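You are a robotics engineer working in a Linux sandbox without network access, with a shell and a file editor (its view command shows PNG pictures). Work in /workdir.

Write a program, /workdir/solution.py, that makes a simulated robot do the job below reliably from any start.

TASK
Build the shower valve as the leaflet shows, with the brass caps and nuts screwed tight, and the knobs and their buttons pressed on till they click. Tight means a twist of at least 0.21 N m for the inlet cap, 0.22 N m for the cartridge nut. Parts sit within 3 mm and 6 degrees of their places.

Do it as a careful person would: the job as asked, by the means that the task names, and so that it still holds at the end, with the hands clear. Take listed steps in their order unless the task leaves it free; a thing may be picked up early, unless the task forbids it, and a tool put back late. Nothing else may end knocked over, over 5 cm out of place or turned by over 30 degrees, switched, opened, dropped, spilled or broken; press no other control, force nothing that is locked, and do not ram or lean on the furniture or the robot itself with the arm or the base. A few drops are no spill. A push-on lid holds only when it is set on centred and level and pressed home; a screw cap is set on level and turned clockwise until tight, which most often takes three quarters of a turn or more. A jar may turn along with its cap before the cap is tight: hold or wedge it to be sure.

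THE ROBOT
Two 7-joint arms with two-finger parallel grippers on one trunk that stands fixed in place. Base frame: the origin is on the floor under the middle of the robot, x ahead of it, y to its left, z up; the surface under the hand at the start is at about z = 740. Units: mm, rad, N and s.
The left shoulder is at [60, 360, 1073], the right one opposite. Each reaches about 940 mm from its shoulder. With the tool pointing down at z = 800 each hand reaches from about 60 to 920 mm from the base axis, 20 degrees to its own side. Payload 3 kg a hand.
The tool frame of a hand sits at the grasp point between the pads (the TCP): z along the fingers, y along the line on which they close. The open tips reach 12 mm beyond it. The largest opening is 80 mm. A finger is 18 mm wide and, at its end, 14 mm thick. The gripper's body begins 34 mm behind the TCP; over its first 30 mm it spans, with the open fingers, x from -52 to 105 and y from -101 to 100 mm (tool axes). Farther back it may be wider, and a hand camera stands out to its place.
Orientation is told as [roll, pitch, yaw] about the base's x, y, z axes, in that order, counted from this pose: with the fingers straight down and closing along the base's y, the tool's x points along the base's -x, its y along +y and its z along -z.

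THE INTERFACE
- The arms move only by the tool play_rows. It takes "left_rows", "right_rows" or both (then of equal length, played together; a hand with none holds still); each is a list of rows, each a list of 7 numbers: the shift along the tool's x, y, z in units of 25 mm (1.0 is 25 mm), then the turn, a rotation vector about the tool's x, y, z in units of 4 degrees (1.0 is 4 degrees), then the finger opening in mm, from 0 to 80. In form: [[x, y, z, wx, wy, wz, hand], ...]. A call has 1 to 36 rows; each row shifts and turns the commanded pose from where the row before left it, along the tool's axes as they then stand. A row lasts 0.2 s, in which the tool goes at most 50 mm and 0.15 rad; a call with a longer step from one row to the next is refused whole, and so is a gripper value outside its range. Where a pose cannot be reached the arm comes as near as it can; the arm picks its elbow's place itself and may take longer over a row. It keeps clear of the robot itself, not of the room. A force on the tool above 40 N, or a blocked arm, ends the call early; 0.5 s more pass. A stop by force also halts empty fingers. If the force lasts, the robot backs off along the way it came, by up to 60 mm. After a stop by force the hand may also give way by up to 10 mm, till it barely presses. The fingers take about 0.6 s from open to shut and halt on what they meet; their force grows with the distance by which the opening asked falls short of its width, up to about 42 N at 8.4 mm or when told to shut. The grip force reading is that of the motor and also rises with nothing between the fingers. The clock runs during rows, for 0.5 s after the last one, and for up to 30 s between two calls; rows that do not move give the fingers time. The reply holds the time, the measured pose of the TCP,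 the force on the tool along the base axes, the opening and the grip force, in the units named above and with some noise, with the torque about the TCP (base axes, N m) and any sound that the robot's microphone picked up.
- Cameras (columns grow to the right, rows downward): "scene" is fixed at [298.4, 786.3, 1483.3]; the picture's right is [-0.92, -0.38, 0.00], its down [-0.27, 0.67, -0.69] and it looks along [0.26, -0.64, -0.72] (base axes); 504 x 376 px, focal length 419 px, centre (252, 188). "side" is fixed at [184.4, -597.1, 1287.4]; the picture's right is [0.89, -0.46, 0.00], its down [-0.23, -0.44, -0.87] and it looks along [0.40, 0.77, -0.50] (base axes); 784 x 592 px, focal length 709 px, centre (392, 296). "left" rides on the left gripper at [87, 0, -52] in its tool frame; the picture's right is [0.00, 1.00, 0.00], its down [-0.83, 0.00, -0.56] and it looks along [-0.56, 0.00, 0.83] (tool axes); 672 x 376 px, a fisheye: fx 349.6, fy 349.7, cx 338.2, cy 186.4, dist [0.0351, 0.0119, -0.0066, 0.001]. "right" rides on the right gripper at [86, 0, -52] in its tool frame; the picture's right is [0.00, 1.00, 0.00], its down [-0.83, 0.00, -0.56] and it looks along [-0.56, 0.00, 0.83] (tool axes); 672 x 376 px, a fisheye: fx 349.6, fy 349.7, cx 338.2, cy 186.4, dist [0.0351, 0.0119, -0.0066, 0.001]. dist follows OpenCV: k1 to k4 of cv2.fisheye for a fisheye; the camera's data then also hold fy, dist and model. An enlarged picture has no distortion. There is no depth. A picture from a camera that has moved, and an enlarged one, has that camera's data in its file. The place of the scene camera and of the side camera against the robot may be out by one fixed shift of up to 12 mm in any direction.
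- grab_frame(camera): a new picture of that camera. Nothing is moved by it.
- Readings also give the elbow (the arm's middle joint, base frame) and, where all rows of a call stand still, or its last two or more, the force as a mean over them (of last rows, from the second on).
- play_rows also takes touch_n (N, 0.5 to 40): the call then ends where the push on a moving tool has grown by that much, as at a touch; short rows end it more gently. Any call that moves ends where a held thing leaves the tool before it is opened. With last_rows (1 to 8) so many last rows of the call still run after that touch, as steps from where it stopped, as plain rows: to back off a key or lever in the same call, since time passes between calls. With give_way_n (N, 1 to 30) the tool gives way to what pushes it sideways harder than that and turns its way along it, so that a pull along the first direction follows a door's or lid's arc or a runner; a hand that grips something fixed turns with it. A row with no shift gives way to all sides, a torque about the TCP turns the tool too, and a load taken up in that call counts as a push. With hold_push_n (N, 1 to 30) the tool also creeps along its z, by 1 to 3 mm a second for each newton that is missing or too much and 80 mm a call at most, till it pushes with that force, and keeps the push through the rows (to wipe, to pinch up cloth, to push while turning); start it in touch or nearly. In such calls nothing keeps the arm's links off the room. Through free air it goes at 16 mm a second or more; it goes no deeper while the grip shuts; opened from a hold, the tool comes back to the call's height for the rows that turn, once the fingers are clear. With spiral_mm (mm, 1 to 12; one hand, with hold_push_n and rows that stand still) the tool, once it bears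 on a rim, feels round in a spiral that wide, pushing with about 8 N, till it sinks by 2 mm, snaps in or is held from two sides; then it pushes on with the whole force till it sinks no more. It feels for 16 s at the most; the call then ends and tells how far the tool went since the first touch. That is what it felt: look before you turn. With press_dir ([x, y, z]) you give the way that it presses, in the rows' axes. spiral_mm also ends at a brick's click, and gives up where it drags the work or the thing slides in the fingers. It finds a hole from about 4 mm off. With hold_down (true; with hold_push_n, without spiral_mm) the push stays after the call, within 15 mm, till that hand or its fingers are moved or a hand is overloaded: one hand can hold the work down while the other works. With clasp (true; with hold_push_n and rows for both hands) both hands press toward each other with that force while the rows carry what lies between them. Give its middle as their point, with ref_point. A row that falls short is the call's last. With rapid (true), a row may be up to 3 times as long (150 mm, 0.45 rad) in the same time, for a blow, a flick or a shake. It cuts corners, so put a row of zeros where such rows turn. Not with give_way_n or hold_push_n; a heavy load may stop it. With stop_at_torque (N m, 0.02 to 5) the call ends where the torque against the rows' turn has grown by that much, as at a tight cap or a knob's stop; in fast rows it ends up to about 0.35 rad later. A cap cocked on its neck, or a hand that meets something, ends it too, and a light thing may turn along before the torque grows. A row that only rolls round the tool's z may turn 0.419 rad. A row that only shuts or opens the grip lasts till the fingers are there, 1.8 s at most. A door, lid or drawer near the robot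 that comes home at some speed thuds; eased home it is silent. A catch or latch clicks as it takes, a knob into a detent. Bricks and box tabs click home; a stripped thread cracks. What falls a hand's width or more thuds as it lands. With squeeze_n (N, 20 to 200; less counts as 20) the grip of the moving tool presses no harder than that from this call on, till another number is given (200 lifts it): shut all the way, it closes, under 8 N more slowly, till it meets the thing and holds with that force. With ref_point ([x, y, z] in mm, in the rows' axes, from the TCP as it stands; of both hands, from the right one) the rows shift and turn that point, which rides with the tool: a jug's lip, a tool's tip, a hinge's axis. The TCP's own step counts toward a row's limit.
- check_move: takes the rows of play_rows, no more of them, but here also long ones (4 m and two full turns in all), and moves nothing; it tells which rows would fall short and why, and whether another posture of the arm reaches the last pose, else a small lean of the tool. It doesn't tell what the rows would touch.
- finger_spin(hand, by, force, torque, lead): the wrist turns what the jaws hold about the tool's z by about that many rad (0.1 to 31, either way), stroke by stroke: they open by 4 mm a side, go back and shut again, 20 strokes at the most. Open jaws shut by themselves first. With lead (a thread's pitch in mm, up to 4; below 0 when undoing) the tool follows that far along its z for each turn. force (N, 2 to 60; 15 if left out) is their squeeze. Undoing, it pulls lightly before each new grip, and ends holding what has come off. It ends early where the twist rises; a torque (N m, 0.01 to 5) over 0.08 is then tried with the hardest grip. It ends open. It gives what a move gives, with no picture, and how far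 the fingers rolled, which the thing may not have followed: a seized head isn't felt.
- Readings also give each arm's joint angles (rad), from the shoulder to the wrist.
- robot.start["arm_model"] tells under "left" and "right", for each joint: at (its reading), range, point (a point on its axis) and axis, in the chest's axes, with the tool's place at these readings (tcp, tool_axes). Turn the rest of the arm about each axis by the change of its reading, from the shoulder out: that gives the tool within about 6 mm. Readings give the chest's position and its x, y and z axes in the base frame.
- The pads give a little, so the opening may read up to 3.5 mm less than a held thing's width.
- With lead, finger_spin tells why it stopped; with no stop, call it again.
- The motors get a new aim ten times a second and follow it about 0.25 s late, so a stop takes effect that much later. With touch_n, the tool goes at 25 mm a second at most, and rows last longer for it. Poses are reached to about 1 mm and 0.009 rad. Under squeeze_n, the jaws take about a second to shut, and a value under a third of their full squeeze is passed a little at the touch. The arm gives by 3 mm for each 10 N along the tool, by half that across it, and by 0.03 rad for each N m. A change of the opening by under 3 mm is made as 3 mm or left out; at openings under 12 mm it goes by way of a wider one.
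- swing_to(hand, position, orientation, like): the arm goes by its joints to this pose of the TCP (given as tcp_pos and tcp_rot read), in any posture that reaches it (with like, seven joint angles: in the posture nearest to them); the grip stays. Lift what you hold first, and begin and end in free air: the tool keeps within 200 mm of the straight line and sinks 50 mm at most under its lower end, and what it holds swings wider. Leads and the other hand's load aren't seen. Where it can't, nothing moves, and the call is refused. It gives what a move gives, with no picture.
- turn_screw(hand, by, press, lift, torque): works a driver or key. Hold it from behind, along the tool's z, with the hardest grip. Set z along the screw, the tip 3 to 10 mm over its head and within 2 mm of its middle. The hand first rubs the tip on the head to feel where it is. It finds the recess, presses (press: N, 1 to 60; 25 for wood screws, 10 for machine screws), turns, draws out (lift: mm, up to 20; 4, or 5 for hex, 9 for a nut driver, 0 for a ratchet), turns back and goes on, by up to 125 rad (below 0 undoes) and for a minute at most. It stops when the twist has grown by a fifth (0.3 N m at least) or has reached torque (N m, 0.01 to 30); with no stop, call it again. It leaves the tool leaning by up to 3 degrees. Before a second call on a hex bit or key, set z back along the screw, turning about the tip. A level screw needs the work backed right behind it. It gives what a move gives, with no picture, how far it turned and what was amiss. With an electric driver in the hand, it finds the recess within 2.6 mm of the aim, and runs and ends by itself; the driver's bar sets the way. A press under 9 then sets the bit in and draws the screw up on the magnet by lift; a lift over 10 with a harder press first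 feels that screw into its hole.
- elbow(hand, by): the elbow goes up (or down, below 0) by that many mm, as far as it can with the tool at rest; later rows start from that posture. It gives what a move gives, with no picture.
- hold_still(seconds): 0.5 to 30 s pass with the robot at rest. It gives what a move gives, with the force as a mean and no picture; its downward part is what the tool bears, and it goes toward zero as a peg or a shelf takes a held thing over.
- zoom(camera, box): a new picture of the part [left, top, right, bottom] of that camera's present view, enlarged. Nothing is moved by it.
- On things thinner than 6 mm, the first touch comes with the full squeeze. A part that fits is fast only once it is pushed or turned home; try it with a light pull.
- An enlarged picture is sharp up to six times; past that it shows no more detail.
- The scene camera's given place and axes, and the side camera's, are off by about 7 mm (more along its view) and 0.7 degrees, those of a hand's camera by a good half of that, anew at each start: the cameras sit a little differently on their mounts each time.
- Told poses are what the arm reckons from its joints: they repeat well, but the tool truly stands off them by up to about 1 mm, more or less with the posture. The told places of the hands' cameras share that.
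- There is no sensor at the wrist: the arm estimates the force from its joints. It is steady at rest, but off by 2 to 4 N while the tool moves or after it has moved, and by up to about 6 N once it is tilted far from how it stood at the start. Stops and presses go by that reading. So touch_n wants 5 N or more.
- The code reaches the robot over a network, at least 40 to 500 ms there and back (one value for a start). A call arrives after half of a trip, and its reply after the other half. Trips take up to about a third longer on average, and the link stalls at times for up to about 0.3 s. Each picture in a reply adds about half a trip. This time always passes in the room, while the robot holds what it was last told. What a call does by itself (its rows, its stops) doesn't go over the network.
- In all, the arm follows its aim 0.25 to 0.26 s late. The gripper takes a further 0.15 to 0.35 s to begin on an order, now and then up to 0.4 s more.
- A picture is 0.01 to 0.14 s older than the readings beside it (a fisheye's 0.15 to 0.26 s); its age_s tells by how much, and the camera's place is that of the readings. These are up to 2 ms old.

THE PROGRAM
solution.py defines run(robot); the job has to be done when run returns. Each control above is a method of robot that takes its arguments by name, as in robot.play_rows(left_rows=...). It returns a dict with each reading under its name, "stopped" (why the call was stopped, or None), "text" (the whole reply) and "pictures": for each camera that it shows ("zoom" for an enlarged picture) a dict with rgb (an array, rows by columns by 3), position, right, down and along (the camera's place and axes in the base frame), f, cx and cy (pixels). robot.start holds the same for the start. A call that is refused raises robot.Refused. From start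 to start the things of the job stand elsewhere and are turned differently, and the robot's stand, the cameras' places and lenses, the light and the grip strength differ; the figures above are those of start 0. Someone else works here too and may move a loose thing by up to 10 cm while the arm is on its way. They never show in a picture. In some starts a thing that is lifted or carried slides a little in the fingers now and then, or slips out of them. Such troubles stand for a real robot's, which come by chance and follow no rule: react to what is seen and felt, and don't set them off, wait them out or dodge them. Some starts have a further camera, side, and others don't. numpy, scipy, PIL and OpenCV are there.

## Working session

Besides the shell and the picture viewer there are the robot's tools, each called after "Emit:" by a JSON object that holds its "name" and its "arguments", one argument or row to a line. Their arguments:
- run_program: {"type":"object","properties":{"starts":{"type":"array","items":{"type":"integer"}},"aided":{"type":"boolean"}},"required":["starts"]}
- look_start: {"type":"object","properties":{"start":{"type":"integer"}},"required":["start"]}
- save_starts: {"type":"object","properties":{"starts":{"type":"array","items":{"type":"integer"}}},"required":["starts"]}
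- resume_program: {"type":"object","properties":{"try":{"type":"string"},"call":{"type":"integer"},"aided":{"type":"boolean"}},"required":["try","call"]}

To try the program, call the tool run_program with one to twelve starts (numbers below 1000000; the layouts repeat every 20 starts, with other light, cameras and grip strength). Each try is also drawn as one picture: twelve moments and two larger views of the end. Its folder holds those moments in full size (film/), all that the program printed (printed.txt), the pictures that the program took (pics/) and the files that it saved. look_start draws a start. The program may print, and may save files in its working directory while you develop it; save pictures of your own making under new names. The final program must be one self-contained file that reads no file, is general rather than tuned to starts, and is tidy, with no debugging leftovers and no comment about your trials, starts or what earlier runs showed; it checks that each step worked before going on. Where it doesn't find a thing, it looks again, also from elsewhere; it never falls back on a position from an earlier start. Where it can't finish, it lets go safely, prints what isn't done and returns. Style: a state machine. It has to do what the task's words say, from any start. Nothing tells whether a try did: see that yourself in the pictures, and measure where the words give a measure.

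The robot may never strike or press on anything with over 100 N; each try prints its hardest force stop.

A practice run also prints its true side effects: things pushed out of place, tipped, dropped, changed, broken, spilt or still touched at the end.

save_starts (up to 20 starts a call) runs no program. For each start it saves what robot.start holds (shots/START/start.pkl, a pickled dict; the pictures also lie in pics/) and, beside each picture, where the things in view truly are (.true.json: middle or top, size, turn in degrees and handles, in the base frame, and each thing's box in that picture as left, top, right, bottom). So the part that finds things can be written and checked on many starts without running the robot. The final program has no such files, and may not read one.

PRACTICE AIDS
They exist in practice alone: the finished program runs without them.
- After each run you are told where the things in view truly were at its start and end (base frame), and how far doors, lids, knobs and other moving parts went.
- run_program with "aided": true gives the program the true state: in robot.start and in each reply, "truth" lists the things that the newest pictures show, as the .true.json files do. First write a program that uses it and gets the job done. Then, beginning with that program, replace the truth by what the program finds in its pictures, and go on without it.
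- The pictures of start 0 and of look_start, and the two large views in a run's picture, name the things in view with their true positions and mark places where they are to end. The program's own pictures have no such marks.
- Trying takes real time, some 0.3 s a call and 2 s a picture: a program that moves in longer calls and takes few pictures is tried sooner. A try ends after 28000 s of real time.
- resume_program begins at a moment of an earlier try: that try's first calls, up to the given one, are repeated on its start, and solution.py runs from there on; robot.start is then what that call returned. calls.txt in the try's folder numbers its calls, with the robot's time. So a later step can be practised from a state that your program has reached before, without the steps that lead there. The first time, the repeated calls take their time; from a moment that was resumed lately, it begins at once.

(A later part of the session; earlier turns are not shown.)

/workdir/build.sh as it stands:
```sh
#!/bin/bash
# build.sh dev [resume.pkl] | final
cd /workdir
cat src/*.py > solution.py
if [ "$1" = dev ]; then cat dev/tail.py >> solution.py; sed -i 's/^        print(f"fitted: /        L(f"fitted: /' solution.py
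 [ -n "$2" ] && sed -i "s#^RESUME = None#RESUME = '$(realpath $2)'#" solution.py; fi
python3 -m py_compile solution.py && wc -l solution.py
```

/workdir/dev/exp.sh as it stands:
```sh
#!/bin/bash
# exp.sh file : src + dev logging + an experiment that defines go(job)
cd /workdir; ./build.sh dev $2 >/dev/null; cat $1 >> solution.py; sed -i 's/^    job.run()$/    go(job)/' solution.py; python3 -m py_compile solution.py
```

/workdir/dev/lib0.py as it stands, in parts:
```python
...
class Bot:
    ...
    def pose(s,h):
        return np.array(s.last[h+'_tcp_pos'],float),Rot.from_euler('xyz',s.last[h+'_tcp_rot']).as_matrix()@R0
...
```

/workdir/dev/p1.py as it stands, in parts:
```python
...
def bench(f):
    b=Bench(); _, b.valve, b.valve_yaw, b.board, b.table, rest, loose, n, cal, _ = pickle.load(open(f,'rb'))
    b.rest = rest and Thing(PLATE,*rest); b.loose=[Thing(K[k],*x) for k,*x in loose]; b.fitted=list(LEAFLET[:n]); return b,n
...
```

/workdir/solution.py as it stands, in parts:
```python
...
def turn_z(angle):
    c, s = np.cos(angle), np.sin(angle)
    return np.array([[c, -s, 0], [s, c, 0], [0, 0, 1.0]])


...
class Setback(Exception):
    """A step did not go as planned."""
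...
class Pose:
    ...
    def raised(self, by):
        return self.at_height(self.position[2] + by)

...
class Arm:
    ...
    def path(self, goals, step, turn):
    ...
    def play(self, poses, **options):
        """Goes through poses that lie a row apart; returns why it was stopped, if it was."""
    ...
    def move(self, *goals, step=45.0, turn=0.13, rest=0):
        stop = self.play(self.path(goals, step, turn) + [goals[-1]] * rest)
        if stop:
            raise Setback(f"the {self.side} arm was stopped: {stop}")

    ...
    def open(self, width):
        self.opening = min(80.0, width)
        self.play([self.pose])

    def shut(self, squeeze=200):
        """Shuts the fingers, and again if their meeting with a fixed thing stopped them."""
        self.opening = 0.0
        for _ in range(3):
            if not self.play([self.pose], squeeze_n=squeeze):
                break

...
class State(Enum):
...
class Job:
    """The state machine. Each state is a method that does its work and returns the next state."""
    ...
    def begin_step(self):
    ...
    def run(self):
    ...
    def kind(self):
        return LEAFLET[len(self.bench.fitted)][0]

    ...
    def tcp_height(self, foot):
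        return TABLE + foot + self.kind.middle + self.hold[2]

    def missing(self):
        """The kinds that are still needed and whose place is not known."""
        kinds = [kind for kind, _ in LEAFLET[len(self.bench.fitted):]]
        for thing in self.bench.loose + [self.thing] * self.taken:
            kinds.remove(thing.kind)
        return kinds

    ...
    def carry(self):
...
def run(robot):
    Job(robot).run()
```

```bash
cd /workdir && sed -n 330,376p src/e_job.py; cat src/d_bench.py
```

```text
        for arm in self.arms:
            low, high = arm.yaw_range(thing.foot)
            for pitch in LEANS:
                for yaw in yaws[(yaws > low) & (yaws < high)]:
                    pose = grasp_pose(thing, yaw, pitch)
                    detour = 0 if self.advances(thing, arm, pose) else 10 + 8 * abs(pitch)
                    cost = self.awkwardness(thing, arm, pose) if detours or not detour else np.inf
                    if cost < np.inf and self.lookout(arm, gaze_point(thing, yaw), yaw):
                        yield cost + detour, arm, pose

    def goes_to_seat(self):
        """Whether the chosen grasp is the one with which the present part is fitted."""
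        thing = self.thing
        return thing.kind is self.kind and thing.tilt == UPRIGHT and self.advances(thing, self.arm, self.grasp)

    def plan_grasp(self, things, near):
        """Settles on an arm, one of the things and a grasp, the nearer to a point the better; False if there is none."""
        options = [(cost + 0.2 * abs(pose.yaw - self.seat_yaw(arm)) + 0.3 * (arm is not self.arm)
                    + np.linalg.norm(thing.foot - near) / 150 + np.linalg.norm(arm.shoulder - near) / 200, arm, thing, pose)
                   for thing in things for cost, arm, pose in self.grasps(thing)]
        for _, arm, thing, pose in sorted(options, key=lambda option: option[0])[:30]:
            self.use(arm)
            if arm.reaches(*arm.way_to(pose)):
                self.thing, self.grasp = thing, pose
                return True
        return False

    def choose(self):
        """Goes for the next part, or first for a neighbour that is in the hand's way."""
        bench = self.bench
        if len(bench.fitted) == len(LEAFLET):
            return State.FINISH
        if self.suspects:
            return State.EXAMINE
        if self.missing() and self.lost_at is not None:
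            return State.SEARCH_NEAR
        if self.kind in self.missing():
            return State.SEARCH_VALVE
        things = [thing for thing in bench.loose if thing.kind is self.kind]
        if self.plan_grasp(things, bench.port(self.port)):
            return State.SIGHT if self.goes_to_seat() and self.seat is None else State.PICK
        if any(self.plan_grasp([other], other.foot) for thing in things for other in bench.neighbours(thing)):
            return State.PICK
        bench.loose = [thing for thing in bench.loose if thing not in things]
        raise Setback(f"no hand can get at the {self.kind.name}")

    # -------- fetching a part

# ---------------------------------------------------------------- what stands on the table

def box_points(xs, ys, zs):
    """Points on the faces of a box."""
    lines = [np.linspace(a, b, int(abs(b - a) / 7) + 2) for a, b in (xs, ys, zs)]
    points = np.stack(np.meshgrid(*lines, indexing="ij"), axis=-1)
    inside = np.zeros(points.shape[:3], bool)
    inside[1:-1, 1:-1, 1:-1] = True
    return points[~inside]


HAND_BODY = np.vstack([box_points((-32, 32), (-102, 102), (-34, -50)), box_points((-52, 0), (-22, 22), (-44, -44)),
                       box_points((0, 94), (-22, 22), (-47, -47)), box_points((105, 105), (-22, 22), (-58, -58)),
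                       box_points((-32, 32), (-102, 102), (-100, -100)), box_points((-55, 110), (-25, 25), (-90, -90)),
                       outline([(55, -115), (55, -160), (55, -205)], 16)[0]])


def finger_points(opening):
    half = opening / 2
    finger = np.vstack([box_points((-10, 10), (half, half + 15), (TIP, -8)),
                        box_points((-10, 10), (half + 4, half + 21), (-14, -20)),
                        box_points((-10, 10), (half + 4, half + 27), (-26, -34))])
    return np.vstack([finger, finger * [1, -1, 1]])


def along_sight(eye, points, height):
    """Where the lines of sight through some points pass a height."""
    return eye + (points - eye) * (TABLE + height - eye[2]) / (points[..., 2:] - eye[2])


class Bench:
    """The valve, the leaflet's board and the loose parts, as far as they are known."""

    def __init__(self):
        self.valve, self.valve_yaw = None, 0.0
        self.board = None       # a point of its foot, the level direction to its back, and half its width
        self.table = None       # points of the bare mat, and how far it stays bare round each
        self.rest = None        # where the plate lay on its blocks
        self.loose = []
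        self.fitted = []        # (kind, port)

    def port(self, name, height=0.0):
        return self.valve + turn_z(self.valve_yaw) @ [0, PORTS[name], height]

    def stack_top(self, name):
        """The height of what stands on a port; the plate goes over all of them."""
        return max([56.0] + [kind.seat + kind.height for kind, port in self.fitted if name in (port, "MIDDLE")])

    def solids(self, without=None):
        """Upright cylinders (middle, radius, top) and boxes (middle, yaw, half sizes, top)."""
        posts = [(self.port(name), 15, 56) for name in LABEL_HALF]
        boxes = [(self.valve, self.valve_yaw, (45, 137), 15), (self.valve, self.valve_yaw, BODY_HALF, BODY_TOP),
                 (self.valve, self.valve_yaw, (12, 137), 38)]
        things = [thing for thing in self.loose if thing is not without]
        things += [Thing(kind, self.port(port, kind.seat), self.valve_yaw) for kind, port in self.fitted]
        for thing in things:
            kind, base = thing.kind, thing.foot[2] - TABLE
            if kind is PLATE:
                boxes.append((thing.foot, thing.yaw, PLATE_HALF, base + kind.height))
            elif thing.tilt == LYING:
                middle = thing.foot + (kind.height / 2 - kind.middle) * thing.axes[:, 2]
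                boxes.append((middle, thing.yaw, (kind.height / 2, kind.radius), base + 2 * kind.radius))
            elif kind in (THERMOSTAT, FLOW_CARTRIDGE):
                posts += [(thing.foot, kind.radius, base + 38), (thing.foot, 5, base + kind.height)]
            else:
                posts.append((thing.foot, kind.radius, base + kind.height))
        if self.rest and not (without and without.kind is PLATE):
            boxes.append((self.rest.foot, self.rest.yaw, (38, 98), PLATE_REST))
        return posts, boxes

    def gaps(self, points, without=None):
        """How far each point is from the nearest thing other than the table."""
        posts, boxes = self.solids(without)
        height, gaps = points[:, 2] - TABLE, np.full(len(points), 200.0)
        for middle, radius, top in posts:
            gaps = np.minimum(gaps, np.maximum(np.hypot(*(points - middle)[:, :2].T) - radius, height - top))
        for middle, yaw, half, top in boxes:
            beyond = np.abs((points - middle) @ turn_z(yaw))[:, :2] - half
            gaps = np.minimum(gaps, np.maximum(beyond.max(axis=1), height - top))
        if self.board:
            foot, back, half = self.board
            before = 0.88 * (foot - points[:, :2]) @ back + 0.45 * height
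            beside = np.abs((points[:, :2] - foot) @ [-back[1], back[0]]) - half
            gaps = np.minimum(gaps, np.maximum(np.maximum(before, beside), height - 270))
        return gaps

    def clearance(self, pose, opening, without=None):
        """The least gap between the hand and anything but the part that it is to take."""
        body = pose.position + HAND_BODY @ pose.axes.T
        fingers = pose.position + finger_points(opening) @ pose.axes.T
        if body[:, 2].min() < TABLE + 2.5:
            return 0.0
        return min(self.gaps(body, without).min(), self.gaps(fingers, without).min() + 2)

    def skim(self, poses, opening, load, lowest):
        """The poses of a way, each raised till the hand and its load (points in tool axes) pass over all things."""
        heights = []
        for pose in poses:
            pose = pose.at_height(TABLE + lowest + max((load @ -pose.axes[2]).max(), 15))
            while pose.position[2] < TRAVEL and min(self.clearance(pose, opening),
                                                    self.gaps(pose.position + load @ pose.axes.T).min()) < 9:
                pose = pose.raised(3)
            heights.append(pose.position[2])
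        apart = np.abs(np.subtract.outer(np.arange(len(poses)), np.arange(len(poses))))
        heights = np.max(np.array(heights) - 34 * np.maximum(apart - 1, 0), axis=1)
        return [pose.at_height(height) for pose, height in zip(poses, heights)]

    def survey_valve(self, views, grid):
        """Finds the valve; returns whether it was found."""
        body = find_bar(mosaic(views, "brass", grid, BODY_TOP), grid, BODY_HALF)
        if body is None:
            return False
        self.valve, red = on_table(body[0]), mosaic(views, "red", grid, LABEL_TOP)

        def hot_label(yaw):
            label = self.valve + turn_z(yaw) @ [LABEL_OFFSET, PORTS["HOT"], 0]
            row, column = np.rint((label[:2] - grid.low) / grid.step).astype(int)
            return red[row - 4:row + 5, column - 8:column + 9].sum()

        self.valve_yaw = max((body[1], body[1] + np.pi), key=hot_label)
        return True

    def survey_table(self, views, grid):
        """Finds where the mat lies bare, and the board behind the valve."""
        mat = mosaic(views, "mat", grid, 0)
        room = cv2.distanceTransform(np.pad(mat > 0.3, 1).astype(np.uint8), cv2.DIST_L2, 5)[1:-1:14, 1:-1:14] * grid.step
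        self.table = grid.place(np.argwhere(room > 0) * 14), room[room > 0]
        covered = (mat < 0.2) & np.any(
            [np.isfinite(view.flatten(view.likeness("mat"), grid, 0)) for view in views], axis=0)
        covered[:int((self.valve[0] + 100 - grid.low[0]) / grid.step)] = False
        covered = cv2.morphologyEx(covered.astype(np.uint8), cv2.MORPH_OPEN, np.ones((1, 80), np.uint8))
        _, labels, stats, _ = cv2.connectedComponentsWithStats(covered)
        wide = [i for i, stat in enumerate(stats) if i and stat[cv2.CC_STAT_WIDTH] * grid.step > 300]
        if wide:
            board = labels == max(wide, key=lambda i: stats[i, cv2.CC_STAT_AREA])
            columns = np.flatnonzero(board.any(axis=0))
            edge = grid.place(np.column_stack([board.argmax(axis=0)[columns], columns])).astype(np.float32)
            inner = edge[len(edge) // 6:-len(edge) // 6]
            dx, dy, x, y = cv2.fitLine(inner, cv2.DIST_L1, 0, 0.01, 0.01).ravel()
            self.board = (np.array([x, y], float), np.array([dy, -dx], float) * np.sign(dy), np.ptp(edge[:, 1]) / 2 + 20)

    def neighbours(self, thing):
        """The small parts that stand within a hand's breadth of a thing, the nearest first."""
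        def gap(other):
            return np.linalg.norm(other.foot - thing.foot) - other.kind.radius - thing.kind.radius

        return sorted((other for other in self.loose if other is not thing and other.kind is not PLATE and gap(other) < 40),
                      key=gap)

    def free_spots(self, near, room):
        """Places with that much bare mat round them, the nearest first."""
        spots = on_table(self.table[0][self.table[1] > room])
        spots = spots[self.gaps(spots) > room]
        return spots[np.argsort(np.linalg.norm(spots - near, axis=1))]

    def bypasses(self, start, end, room):
        """Places to go by between two others; first those whose way is short and leads over bare mat, not over things."""
        start, end = on_table(start), on_table(end)
        places = np.vstack([start, self.free_spots((start + end) / 2, room)[:150]])
        burden = 0.0
        for place in (start, end):
            over = self.gaps(np.linspace(place, places, 25).reshape(-1, 3)).reshape(25, -1) < room
            burden += np.linalg.norm(places - place, axis=1) * (1 + 5 * over.mean(axis=0))
        return places[np.argsort(burden)]

    def forget(self, views):
        """Strikes off the small parts whose places are in full view, so that they are looked for afresh."""
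        def in_view(thing):
            rim = outline([(thing.kind.radius + 10, thing.kind.height)], 8)[0] + thing.foot
            return sum(view.shows(view.project(rim)).all() for view in views) >= 2

        self.loose = [thing for thing in self.loose if thing.kind is PLATE or not in_view(thing)]

    def survey_parts(self, views, grid, wanted, ruled_out=()):
        """Adds to the loose parts those of the wanted kinds that several views agree on as standing upright."""
        small = [kind for kind in wanted if kind is not PLATE]
        bar = PLATE in wanted and find_bar(mosaic(views, "grey", grid, PLATE_REST + PLATE.height), grid, PLATE_HALF)
        if bar:
            self.loose.append(Thing(PLATE, on_table(bar[0], PLATE_REST), bar[1]))
            self.rest = self.rest or self.loose[-1]
        found = [(support, Thing(kind, foot)) for kind in dict.fromkeys(small) for support, foot in standing(views, kind, grid)]
        for support, thing in sorted(found, key=lambda found: -found[0]):
            doubted = any(other.kind is thing.kind and np.linalg.norm(other.foot - thing.foot) < 8 for other in ruled_out)
            if support > 0.3 and thing.kind in small and self.has_room(thing) and not doubted:
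                self.loose.append(thing)
                small.remove(thing.kind)

    def has_room(self, thing):
        return self.gaps(thing.foot[None])[0] > min(thing.kind.radius - 8, 4)

    def silhouettes(self, view):
        """An image that is NaN where a view shows a known thing, and 0 elsewhere."""
        posts, boxes = self.solids()
        prisms = [(outline([(radius + 2, 0)], 12)[0] + middle, top) for middle, radius, top in posts]
        prisms += [(placed(rectangle(np.add(half, 2), 0), middle, yaw)[0], top) for middle, yaw, half, top in boxes]
        image = np.zeros(view.log.shape[:2], np.float32)
        for points, top in prisms:
            pixels = view.project(np.vstack([on_table(points), on_table(points, top)]))
            cv2.fillConvexPoly(image, cv2.convexHull(pixels.clip(-5000, 5000).astype(np.int32)), np.nan)
        return image

    def suspects(self, views, grid, wanted):
        """Guesses at tipped or hemmed-in parts: patches of their colour and size that no known thing accounts for."""
        masks, found = [self.silhouettes(view) for view in views], []
        for kind in dict.fromkeys(kind for kind in wanted if kind is not PLATE):
            colour = mosaic(views, kind.patches[0][3], grid, kind.radius, masks)
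            mat = mosaic(views, "mat", grid, kind.radius, masks, unseen=0.9)
            fit = (ring_mean(colour, 0, 0.9 * kind.radius, grid.step)
                   * ring_mean(mat, 1.4 * kind.radius + 4, 1.4 * kind.radius + 12, grid.step) ** 2)
            guesses = (Thing(kind, on_table(grid.place(cell))) for cell in peaks(fit, 0.2))
            found += [guess for guess in guesses if self.has_room(guess)][:3]
        return found

    def backing(self, eye, points):
        """The heights at which the lines of sight through some points meet the valve or the mat."""
        heights = np.arange(110.0, -1, -2)
        rays = along_sight(eye, points[:, None], heights[:, None])
        return heights[((self.gaps(rays.reshape(-1, 3)).reshape(len(points), -1) <= 0) | (heights == 0)).argmax(axis=1)]

    def intruder(self, before, after, kind):
        """The places covered by a part that has come to lie on or against the valve between two views, if one has."""
        grid = Grid(self.valve[:2] - (100, 190), self.valve[:2] + (100, 190), 0.5)
        changed = changes(before, after, grid, BODY_TOP)
        cells = on_table(grid.place(np.argwhere(changed)), BODY_TOP)
        for peak in peaks(ring_mean(changed.astype(np.float32), 0, kind.radius, grid.step), 0.15):
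            cover = cells[np.linalg.norm(cells[:, :2] - grid.place(peak), axis=1) < np.hypot(kind.radius, kind.middle) + 3]
            base = np.percentile(self.backing(after.position, cover[::10]), 65)
            cover = along_sight(after.position, cover, base + (kind.radius + kind.middle) / 2)
            if all(np.hypot(*(thing.foot - cover.mean(axis=0))[:2]) > thing.kind.radius + 5 for thing in self.loose):
                return cover
        return None
```

```bash
cd /workdir && cat src/c_arm.py; cat src/a_model.py
```

```text
# ---------------------------------------------------------------- the arms

TIP = 12.2                                  # the finger tips beyond the TCP
TRAVEL = TABLE + 175                        # at this TCP height a held part clears the whole valve
TOUCH = 8.0                                 # the push in N that counts as a touch
GIVE = 0.3                                  # mm for each N along the tool, and half of it across
UPPER_ARM, FOREARM = 326.6, 392.8
DOWN = np.diag([-1.0, 1.0, -1.0])
GAZE = CAMERA_AT + 200 * np.array([-np.sin(0.227), 0, np.cos(0.227)])   # a thing here is seen almost from straight above


class Setback(Exception):
    """A step did not go as planned."""


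@dataclass(frozen=True, eq=False)
class Pose:
    """A pose of the TCP. The yaw counts on past half a turn; a positive pitch lifts the camera's side."""
    position: np.ndarray
    yaw: float
    pitch: float = 0.0

    @property
    def axes(self):
        return turn_z(self.yaw) @ DOWN @ Rotation.from_rotvec([0, self.pitch, 0]).as_matrix()

    @staticmethod
    def placing(local, point, yaw, pitch=0.0):
        """The pose that brings a point given in tool axes to a point of the room."""
        return Pose(point - Pose(np.zeros(3), yaw, pitch).axes @ local, yaw, pitch)

    def at_height(self, z):
        return Pose(np.array([*self.position[:2], z]), self.yaw, self.pitch)

    def raised(self, by):
        return self.at_height(self.position[2] + by)

    def toward(self, other, share):
        return Pose(self.position + share * (other.position - self.position),
                    self.yaw + share * (other.yaw - self.yaw), self.pitch + share * (other.pitch - self.pitch))


def nearest_turn(angle, near, period=2 * np.pi):
    return angle + period * np.round((near - angle) / period)


class Arm:
    """One arm with its hand and camera. It keeps track of the pose that was last commanded."""

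    def __init__(self, robot, side):
        self.robot, self.side = robot, side
        self.sign = 1 if side == "left" else -1
        self.shoulder = np.array([60.0, 360.0 * self.sign, 1073.0])
        self.lens = robot.start["pictures"][side]
        self.mat = None                     # the mat's colour in this camera
        self.mount = np.zeros(6)            # how far the camera is shifted and turned on its mount
        self.home = Pose(np.array([250.0, 640.0 * self.sign, 1050.0]), 0.0)
        self.sounds = ""
        self.read(robot.start)
        self.opening = min(80.0, self.width)
        self.pose, self.axes = self.measured, self.measured_axes
        self.adrift = True                  # the commanded pose is known only as well as it was measured

    def read(self, reply):
        position = np.array(reply[f"{self.side}_tcp_pos"], float)
        self.measured_axes = Rotation.from_euler("xyz", reply[f"{self.side}_tcp_rot"]).as_matrix() @ DOWN
        self.joints = reply[f"{self.side}_joint angles"]
        self.width = reply[f"{self.side}_grip_width"]
        self.force = np.array(reply[f"{self.side}_wrist_force"], float)
        self.sounds += "".join(line for line in reply.get("text", "").splitlines() if line.startswith("heard"))
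        x, y, z = self.measured_axes.T
        yaw = nearest_turn(np.arctan2(-y[0], y[1]), self.bearing(position) + self.sign * self.joints[6])
        self.measured = Pose(position, yaw, np.arctan2(x[2], -z[2]))

    def bearing(self, position):
        return np.arctan2(position[1] - self.shoulder[1], position[0] - self.shoulder[0])

    def yaw_range(self, position):
        """The yaws that the wrist reaches with ease at a place."""
        middle = self.bearing(position) - 0.79 * self.sign
        return middle - 2.5, middle + 2.5

    def wrist(self, pose):
        """Where the wrist is, from the shoulder."""
        along = pose.axes[:, 2]
        out = pose.position - 207 * along - self.shoulder
        across = out - (out @ along) * along
        return out - 88 * across / np.linalg.norm(across)

    def stretch(self, pose):
        """The distance from the shoulder to the wrist; the arm is folded at 213 and straight at 719."""
        return np.linalg.norm(self.wrist(pose))

    def posture(self, pose):
        """Joint angles near those that reach a pose with the elbow up, where it is clear of the room."""
        wrist = self.wrist(pose)
        bearing, span = np.arctan2(wrist[1], wrist[0]), np.clip(np.linalg.norm(wrist), 213, 719)
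        shoulder = (np.arctan2(np.hypot(*wrist[:2]), wrist[2]) - 0.255
                    - np.arccos((UPPER_ARM ** 2 + span ** 2 - FOREARM ** 2) / (2 * UPPER_ARM * span)))
        elbow = 0.467 + np.arccos((span ** 2 - UPPER_ARM ** 2 - FOREARM ** 2) / (2 * UPPER_ARM * FOREARM))
        return [float(angle) for angle in (-self.sign * bearing, shoulder, 0, elbow, 0, np.pi - shoulder - elbow,
                                           self.sign * (pose.yaw - bearing))]

    def leeway(self, *poses):
        """How far, in mm, the arm stays from being folded or straight at these poses, and its wrist from its ends."""
        margins = []
        for pose in poses:
            outward, sideways, _ = pose.axes[:, 2] @ turn_z(self.bearing(pose.position))
            stretch, (bend, roll) = self.stretch(pose), self.posture(pose)[5:]
            margins += [stretch - 220, 706 - stretch, 300 * (bend - outward + 0.35),
                        300 * (2.65 - abs(roll + 0.79) - 1.3 * abs(sideways))]
        return min(margins)

    def rows(self, poses):
        position, axes, rows = self.pose.position, self.axes, []
        for pose in poses:
            turn = Rotation.from_matrix(axes.T @ pose.axes).as_rotvec()
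            rows.append([float(v) for v in (*(axes.T @ (pose.position - position) / 25), *np.degrees(turn) / 4,
                                            self.opening)])
            position, axes = pose.position, pose.axes
        return rows

    def path(self, goals, step, turn):
        poses, last = [], self.pose
        for goal in goals:
            count = max(np.linalg.norm(goal.position - last.position) / step,
                        np.hypot(goal.yaw - last.yaw, goal.pitch - last.pitch) / turn)
            count = max(1, int(np.ceil(count)))
            poses += [last.toward(goal, (i + 1) / count) for i in range(count)]
            last = goal
        return poses

    def reaches(self, *goals):
        """Whether the arm can pass through these poses from where it is."""
        if self.leeway(goals[-1]) < 0:
            return False
        reply = self.robot.check_move(**{f"{self.side}_rows": self.rows(self.path(goals, 100.0, 0.45))})
        return "fall short" not in reply["text"]

    def play(self, poses, **options):
        """Goes through poses that lie a row apart; returns why it was stopped, if it was."""
        for first in range(0, len(poses), 36):
            part, start = poses[first:first + 36], self.pose
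            reply = self.robot.play_rows(**{f"{self.side}_rows": self.rows(part)}, **options)
            self.read(reply)
            stop = reply["stopped"] or ("out of reach" if "out of reach" in reply["text"] else None)
            self.adrift = self.adrift or bool(stop) or "hold_push_n" in options
            if stop and "left the tool" in stop:
                self.width = 0.0
            if stop and "row's line" in stop:
                line = part[-1].position - start.position
                self.pose = start.toward(part[-1], (self.measured.position - start.position) @ line / (line @ line))
                self.axes = self.pose.axes
            elif stop:
                self.pose, self.axes = self.measured, self.measured_axes
            elif "hold_push_n" in options:
                self.pose = self.measured if "spiral_mm" in options else part[-1]
                self.pose = self.pose.at_height(self.measured.position[2] - GIVE * self.force[2])
                self.axes = self.pose.axes
            else:
                self.pose, self.axes = part[-1], part[-1].axes
            if stop:
                return stop
        return None

    def move(self, *goals, step=45.0, turn=0.13, rest=0):
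        stop = self.play(self.path(goals, step, turn) + [goals[-1]] * rest)
        if stop:
            raise Setback(f"the {self.side} arm was stopped: {stop}")

    def way_across(self, start, end):
        """A way that is straight, unless it has to bend round the shoulder."""
        middle = min((start.toward(end, share) for share in np.linspace(0.2, 0.8, 7)), key=self.stretch)
        out = (middle.position - self.shoulder) * [1, 1, 0]
        bend = max(0.0, min(260.0, self.stretch(start), self.stretch(end)) - self.stretch(middle))
        return [start, replace(middle, position=middle.position + 1.2 * bend * out / np.linalg.norm(out)), end]

    def way_to(self, goal):
        """Up, across and down."""
        return self.way_across(*(pose.at_height(max(TRAVEL, pose.position[2])) for pose in (self.pose, goal))) + [goal]

    def travel(self, goal, rest=0):
        self.move(*self.way_to(goal), rest=rest)
        if rest and (np.linalg.norm(self.measured.position - goal.position) > 1.5 or abs(self.joints[2]) > 0.3):
            self.settle()

    def settle(self):
        """In free air, brings the elbow back up and makes the commanded pose exactly the one that is kept here."""
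        orientation = Rotation.from_matrix(self.pose.axes @ DOWN).as_euler("xyz")
        self.read(self.robot.swing_to(hand=self.side, position=self.pose.position.tolist(),
                                      orientation=orientation.tolist(), like=self.posture(self.pose)))
        self.axes, self.adrift = self.pose.axes, False

    def rise(self):
        self.move(self.pose.at_height(max(TRAVEL, self.pose.position[2])), step=25)
        if self.adrift:
            self.settle()

    def feel_down(self, z, beyond, force=TOUCH, step=2.0):
        """Goes straight down to a height and a little beyond, or till it pushes with that force.

        Returns whether it touched. As the force is only estimated, an early touch counts once it is felt twice.
        """
        touched = np.inf
        while True:
            way = self.pose.position[2] - z + beyond
            stop = self.play(self.path([self.pose.raised(-way)], max(step, way / 35), 0.1), touch_n=force)
            if stop and "force" not in stop:
                raise Setback(f"the {self.side} arm was stopped: {stop}")
            if not stop or force > TOUCH or not z + 1.5 < self.measured.position[2] < touched - 1:
                return bool(stop)
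            touched = self.measured.position[2]

    def spiral(self, width, force):
        self.play([self.pose] * 4, hold_push_n=force, spiral_mm=width)

    def push(self, force, twist=0.0):
        """Pushes down with a force, twisting to and fro, and yields to what it last felt from the side."""
        middle = replace(self.pose, position=self.pose.position + self.force * [GIVE / 2, GIVE / 2, 0])
        turns = [replace(middle, yaw=middle.yaw + turn) for turn in (twist, -twist, 0)]
        self.play(self.path(turns, 45.0, 0.12) + [middle] * 5, hold_push_n=force)

    def roll(self, angle, step, lead=0.0, **options):
        """Turns clockwise about the upright tool axis, sinking by lead each turn; returns why it stopped."""
        goal = Pose(self.pose.position - [0, 0, lead * angle / (2 * np.pi)], self.pose.yaw - angle)
        return self.play(self.path([goal], 45.0, step), **options)

    def open(self, width):
        self.opening = min(80.0, width)
        self.play([self.pose])

    def shut(self, squeeze=200):
        """Shuts the fingers, and again if their meeting with a fixed thing stopped them."""
        self.opening = 0.0
        for _ in range(3):
            if not self.play([self.pose], squeeze_n=squeeze):
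                break

    def release(self, width):
        """Stops pushing, then opens."""
        for _ in range(2):
            if self.force[2] > 5:
                self.play([self.pose.raised(GIVE * self.force[2])])
        self.open(width)
        self.pose = self.pose.at_height(self.measured.position[2])

    def zoom(self, box):
        picture = self.robot.zoom(camera=self.side, box=[int(round(v)) for v in box])["pictures"]["zoom"]
        return View(picture, self.measured.position, self.mount, self.mat)

    def look(self, point, radius):
        """An enlarged picture of the things round a point."""
        x, y, z = CAMERA_AXES.T @ (self.measured_axes.T @ (point - self.measured.position) - CAMERA_AT)
        aside = max(np.hypot(x, y), 1e-6)
        angle = np.arctan2(aside, z)
        bent = angle * np.polyval([*self.lens["dist"][::-1], 1], angle ** 2) * self.lens["f"] / aside
        half = max(56.0, 1.1 * radius * self.lens["f"] / np.hypot(aside, z))
        half = min(half, 187.0)
        column = np.clip(self.lens["cx"] + bent * x, half, 672 - half)
        row = np.clip(self.lens["cy"] + bent * y, half, 376 - half)
        return self.zoom((column - half, row - half, column + half, row + half))

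    def look_wide(self):
        """A picture of the table below and ahead of the camera, without the fingers."""
        return self.zoom((168, 0, 508, 190))

"""Builds the shower valve of the leaflet with two arms, their hand cameras and their sense of touch.

Lengths are in mm and angles in rad. Heights of parts count from their own foot, seats from the table.
"""
from dataclasses import dataclass, replace
from enum import Enum, auto
from functools import lru_cache
from itertools import product

import cv2
import numpy as np
from scipy.optimize import least_squares
from scipy.spatial.transform import Rotation

TABLE = 740.0


# ---------------------------------------------------------------- the parts and the leaflet

class Fixing(Enum):
    LAID = auto()
    PRESSED = auto()
    CLICKED = auto()
    SCREWED = auto()


@dataclass(frozen=True)
class Kind:
    """A sort of part: how it looks and how it is taken and fitted."""
    name: str
    radius: float
    height: float
    circles: tuple      # (radius, height) of the edges that show from above
    underside: tuple    # those that show from below, if it can stand upside down and then looks different
    rims: tuple         # those that show from the side, from the foot up
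    patches: tuple      # (inner radius, outer radius, height, colour) of the top faces, the body's colour first
    grip_width: float   # width between the pads
    grip_at: float      # height of the finger tips
    fixing: Fixing
    entered: float      # with its foot below this it has not landed on a rim
    seat: float         # height of its foot once it is fitted
    straddle: float = 0.0   # opening with which the finger tips reach its top past the stem

    @property
    def middle(self):
        """The height of its middle; a cartridge's thin stem does not count."""
        return min(self.height / 2, 22.0)


CHECK_VALVE = Kind(
    "check valve", 8, 21, circles=((8.05, 20), (7.0, 21), (4.97, 21)), underside=((8.1, 3.2), (7.1, 0)),
    rims=((7, 0), (8.1, 3.2), (8, 5.3), (8, 20)), patches=((6, 7.5, 21, "grey"), (0, 3.5, 21, "green")),
    grip_width=15.8, grip_at=11, fixing=Fixing.LAID, entered=48, seat=40)
STRAINER = Kind(
    "gauze strainer", 11.2, 15, circles=((10.85, 13.5), (9.32, 15)), underside=((11.2, 0), (8.3, 1)),
    rims=((11, 0), (10.9, 3.1), (10.8, 13.5)), patches=((0, 9.5, 15, "grey"),),
    grip_width=22, grip_at=3, fixing=Fixing.LAID, entered=55, seat=52)
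CAP = Kind(
    "inlet cap", 15.4, 27, circles=((14.56, 27),), underside=((15.4, 0), (13.4, 0), (12.4, 1.2)),
    rims=((15.2, 0), (15.2, 24), (14.56, 27)), patches=((0, 13.5, 27, "brass"),),
    grip_width=30.6, grip_at=10, fixing=Fixing.SCREWED, entered=51, seat=43)
THERMOSTAT = Kind(
    "thermostat cartridge", 13.4, 64, circles=((13.54, 26.8), (9.03, 37), (3.4, 64)), underside=(),
    rims=((10.6, 0.5), (11.1, 23.9), (13.2, 24), (13.2, 26.4), (9, 26.8), (9, 38), (4.4, 38.5), (4.4, 64)),
    patches=((9, 12, 27, "red"), (0, 3, 64, "grey")),
    grip_width=18, grip_at=28.7, fixing=Fixing.PRESSED, entered=54.5, seat=32)
FLOW_CARTRIDGE = replace(THERMOSTAT, name="flow cartridge", patches=((9, 12, 27, "blue"), (0, 3, 64, "grey")))
NUT = Kind(
    "cartridge nut", 19, 17, circles=((18.26, 17), (9.57, 17)), underside=((18.8, 0), (16.4, 0), (15.4, 1.2)),
    rims=((18.9, 0), (19, 13.3), (18.7, 17)), patches=((11, 17, 17, "brass"),),
    grip_width=37.6, grip_at=8, fixing=Fixing.SCREWED, entered=54, seat=46, straddle=22)
SLEEVE = Kind(
    "chrome sleeve", 25, 40, circles=((22.0, 38.6), (20.6, 40), (5.25, 40)), underside=((25, 0.5), (21, 0), (19.6, 1.6)),
    rims=((25, 0), (25, 32), (22, 32.1), (22, 38.6)), patches=((7, 19, 40, "grey"),),
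    grip_width=49.2, grip_at=19, fixing=Fixing.LAID, entered=44, seat=40, straddle=16)
PLATE = Kind(
    "trim plate", 29, 5, circles=(), underside=(), rims=(), patches=(),
    grip_width=58, grip_at=-6, fixing=Fixing.LAID, entered=74, seat=70)
STOP_RING = Kind(
    "stop ring", 13, 9.5, circles=((12.45, 9.5), (6.18, 9.5), (4.9, 8.3)), underside=(),
    rims=((12.9, 0), (12.9, 9.5)), patches=((6.5, 11, 9.5, "brass"),),
    grip_width=25.5, grip_at=2, fixing=Fixing.LAID, entered=85, seat=80, straddle=14)
BLACK_KNOB = Kind(
    "black knob", 21, 26, circles=((19.5, 26), (9.36, 26), (8.35, 25)), underside=((20.7, 0), (15, 0), (13.8, 1.3)),
    rims=((20.9, 0), (20.9, 24.6), (19.7, 26)), patches=((11, 18, 26, "black"),),
    grip_width=41.5, grip_at=10, fixing=Fixing.CLICKED, entered=88, seat=81)
CHROME_KNOB = replace(BLACK_KNOB, name="chrome knob", patches=((11, 18, 26, "grey"),))
RED_BUTTON = Kind(
    "red knob button", 12, 15, circles=((12.05, 13.2), (10.42, 15)), underside=((12.1, 6.5), (8, 1), (7, 0)),
    rims=((8, 0.5), (8, 6.4), (12, 6.5), (12, 14)), patches=((0, 10, 15, "red"),),
    grip_width=23.7, grip_at=7.5, fixing=Fixing.CLICKED, entered=104, seat=100.5)
BLUE_BUTTON = replace(RED_BUTTON, name="blue knob button", patches=((0, 10, 15, "blue"),))

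PORTS = {"HOT": 98.0, "TEMP": 36.0, "MIDDLE": 0.0, "FLOW": -36.0, "COLD": -98.0}   # along the valve

LEAFLET = (
    (CHECK_VALVE, "HOT"), (CHECK_VALVE, "COLD"), (STRAINER, "HOT"), (STRAINER, "COLD"),
    (CAP, "HOT"), (CAP, "COLD"), (THERMOSTAT, "TEMP"), (FLOW_CARTRIDGE, "FLOW"),
    (NUT, "TEMP"), (NUT, "FLOW"), (SLEEVE, "TEMP"), (SLEEVE, "FLOW"), (PLATE, "MIDDLE"),
    (STOP_RING, "TEMP"), (BLACK_KNOB, "TEMP"), (CHROME_KNOB, "FLOW"),
    (RED_BUTTON, "TEMP"), (BLUE_BUTTON, "FLOW"),
)

BODY_HALF, BODY_TOP = (26.2, 116.1), 40.0
LABEL_OFFSET, LABEL_TOP = -37.05, 14.6
LABEL_HALF = {"HOT": (6.2, 17.15), "TEMP": (7.2, 22.2), "FLOW": (7.2, 22.2), "COLD": (6.2, 17.15)}
INLET_CIRCLES, SOCKET_CIRCLES = ((8.5, 50.8), (9.7, 52), (11.3, 52)), ((11.45, 54.8), (12.65, 56), (14.25, 56))
PLATE_HALF, PLATE_HOLE, PLATE_REST = (29.0, 124.0), ((22.9, 4.2), (23.8, 5)), 12.0


def turn_z(angle):
    c, s = np.cos(angle), np.sin(angle)
    return np.array([[c, -s, 0], [s, c, 0], [0, 0, 1.0]])


def on_table(places, height=0.0):
    """The points at a height over one or more places."""
    places = np.asarray(places, float)[..., :2]
    return np.concatenate([places, np.full_like(places[..., :1], TABLE + height)], axis=-1)


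def outline(circles, count=48):
    """Points on level circles round the z axis, and the tangents there."""
    a = (np.arange(count) + 0.5) * 2 * np.pi / count
    points = [np.column_stack([r * np.cos(a), r * np.sin(a), np.full(count, z)]) for r, z in circles]
    tangent = np.column_stack([-np.sin(a), np.cos(a), np.zeros(count)])
    return np.vstack(points), np.tile(tangent, (len(circles), 1))


def rectangle(half, height):
    """Points on a level rectangle round the z axis, and the tangents there."""
    xs, ys = (np.linspace(1.5 - h, h - 1.5, int(2 * np.sqrt(2 * h))) for h in half)
    points = [(x, side * half[1], height) for side in (1, -1) for x in xs]
    points += [(side * half[0], y, height) for side in (1, -1) for y in ys]
    return np.array(points), np.repeat(np.eye(3)[:2], [2 * len(xs), 2 * len(ys)], axis=0)


def placed(shape, origin, yaw=0.0):
    return shape[0] @ turn_z(yaw).T + origin, shape[1] @ turn_z(yaw).T


def joined(shapes):
    return tuple(np.vstack(part) for part in zip(*shapes))


def valve_outline(open_ports):
    """The edges of the body, of the labels and of the ports that still lie open, in the valve's own axes."""
    labels = [placed(rectangle(half, LABEL_TOP), [LABEL_OFFSET, PORTS[name], 0]) for name, half in LABEL_HALF.items()]
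    ports = [placed(outline(INLET_CIRCLES if name in ("HOT", "COLD") else SOCKET_CIRCLES, 24), [0, PORTS[name], 0])
             for name in open_ports]
    return joined([rectangle(BODY_HALF, BODY_TOP)] + labels + ports)


UPRIGHT, LYING, INVERTED = 0.0, np.pi / 2, np.pi


@dataclass(eq=False)
class Thing:
    """A part in the room. Its foot is the point under its middle; lying, its top points the way of its yaw."""
    kind: Kind
    foot: np.ndarray
    yaw: float = 0.0
    tilt: float = UPRIGHT

    @property
    def axes(self):
        return Rotation.from_euler("yz", [self.tilt, self.yaw]).as_matrix()

    @property
    def middle(self):
        return self.foot + [0, 0, self.kind.radius if self.tilt == LYING else self.kind.middle]

    def place(self, shape):
        """An outline in the part's own axes, brought into the room."""
        return (shape[0] - [0, 0, self.kind.middle]) @ self.axes.T + self.middle, shape[1] @ self.axes.T

    def edges(self, eye):
        """The outline that shows from a point above it, in its own axes."""
        if self.tilt != LYING:
            return part_outline(self.kind) if self.tilt == UPRIGHT else outline(self.kind.underside)
        x, y, _ = self.axes.T @ (eye - self.middle)
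        points, tangents = outline(self.kind.rims, 32)
        facing = points @ [x, y, 0] > 0
        radii, heights = np.transpose(self.kind.rims)
        flanks = [(side * y * np.interp(z, heights, radii), -side * x * np.interp(z, heights, radii), z)
                  for z in np.linspace(heights[0] + 0.5, heights[-1] - 0.5, 16) for side in np.array([1, -1]) / np.hypot(x, y)]
        return joined([(points[facing], tangents[facing]), (flanks, [(0, 0, 1)] * len(flanks))])

    def hull(self):
        """Points all round it."""
        heights = 0, self.kind.height
        return self.place(joined([rectangle(PLATE_HALF, z) for z in heights]) if self.kind is PLATE
                          else outline([(self.kind.radius, z) for z in heights], 12))[0]


def part_outline(kind):
    """The edges of a part that show from above, in its own axes."""
    if kind is not PLATE:
        return outline(kind.circles)
    holes = [placed(outline(PLATE_HOLE, 24), [0, PORTS[name], 0]) for name in ("TEMP", "FLOW")]
    return joined(holes + [rectangle(PLATE_HALF, kind.height)])
```

```bash
cd /workdir && cat > dev/x7.py <<'EOF'

def go(job):
    """The whole job, but the hand lets go of parts on the move."""
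    import random
    rnd = random.Random(int(sum(_P.job.arm.robot.start["right_tcp_pos"]) * 10) + SEED); count = {}; carry = Job.carry
    def dropping_carry(s):
        n = len(s.bench.fitted)
        if count.get(n, 0) >= REPEAT or n not in STEPS or rnd.random() > SHARE:
            count[n] = count.get(n, 0) + 1; return carry(s)
        count[n] = count.get(n, 0) + 1; a = s.arm
        def dropping(*goals, step, turn, rest):
            poses = a.path(goals, step, turn); N = len(poses)
            k = max(2, N - 1 - rnd.randint(1, 6)) if rnd.random() < 0.7 else rnd.randint(2, max(2, N - 8))
            if N > 33: a.play(poses[:N - 33]); poses = poses[N - 33:]; k = max(0, k - (N - 33))
            rows = a.rows; w = a.width + 9
            a.rows = lambda p: [r[:6] + [w if i >= k else 0.0] for i, r in enumerate(rows(p))]
            try: a.play((poses + [poses[-1]] * 3)[:k + 3])
            finally: del a.rows
            a.open(w); a.play([a.pose.raised(40)]); a.shut(); at = poses[min(k, len(poses) - 1)]; a.robot.hold_still(seconds=4)
            L("    DROP", f"{s.kind.name[:14]:14} {s.port:4} row {len(poses) - k}/{N} at {((at.position - s.seat) @ turn_z(s.bench.valve_yaw))[:2].round()} foot {at.position[2] - s.tcp_height(0):.0f}")
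            s.setbacks = 0; raise Setback("practice drop")
        a.move = dropping
        try: return carry(s)
        finally: del a.move
    whole = Job.search_all; alls = {}
    def all_(s):
        n = len(s.bench.fitted); alls[n] = alls.get(n, 0) + 1
        if alls[n] > 2 and s.kind in s.missing():
            L("    DROP gone"); s.bench.fitted.append((s.kind, s.port)); s.begin_step(); return State.CHOOSE
        return whole(s)
    Job.carry, Job.search_all = dropping_carry, all_
    global print
    def print(*a): L("PRINT", *a)
    Job.run(job)
SEED, REPEAT, SHARE, STEPS = 0, 1, 0.7, (0, 1, 2, 3, 4, 5, 6, 7, 8, 9, 10, 11, 13, 14, 15, 16, 17)
EOF
dev/exp.sh dev/x7.py && wc -l solution.py && cat dev/sum.sh dev/lg.sh && ls runs | tail -3
```

```text
1819 solution.py
#!/bin/bash
grep -v "zoom\|^  [0-9]* t=\|^CHOOSE\|^PICK\|^ALIGN\|^INSERT\|^CHECK\|^PRESS\|^SCREW" /workdir/runs/$1/log.txt | sed 's/array(//g; s/  */ /g; s/\([0-9]\.[0-9][0-9]\)[0-9]*/\1/g' | cut -c1-${2:-170}
#!/bin/bash
# lg.sh RUN from to [width]
awk -v a=$2 -v b=$3 '/^  [0-9]+ /{n=$1} n>=a&&n<=b' /workdir/runs/$1/log.txt | grep -v "^  [0-9]* zoom" | sed "s/array(//g; s/  */ /g; s/play_ //; s/{'position[^}]*}//; s/ {} / /; s/\([0-9]\.[0-9][0-9][0-9]\)[0-9]*/\1/g; s/'//g; s/ t=[0-9.]*//; s/, /,/g" | cut -c1-${4:-210}
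046_start61
046_start62
046_start63
```

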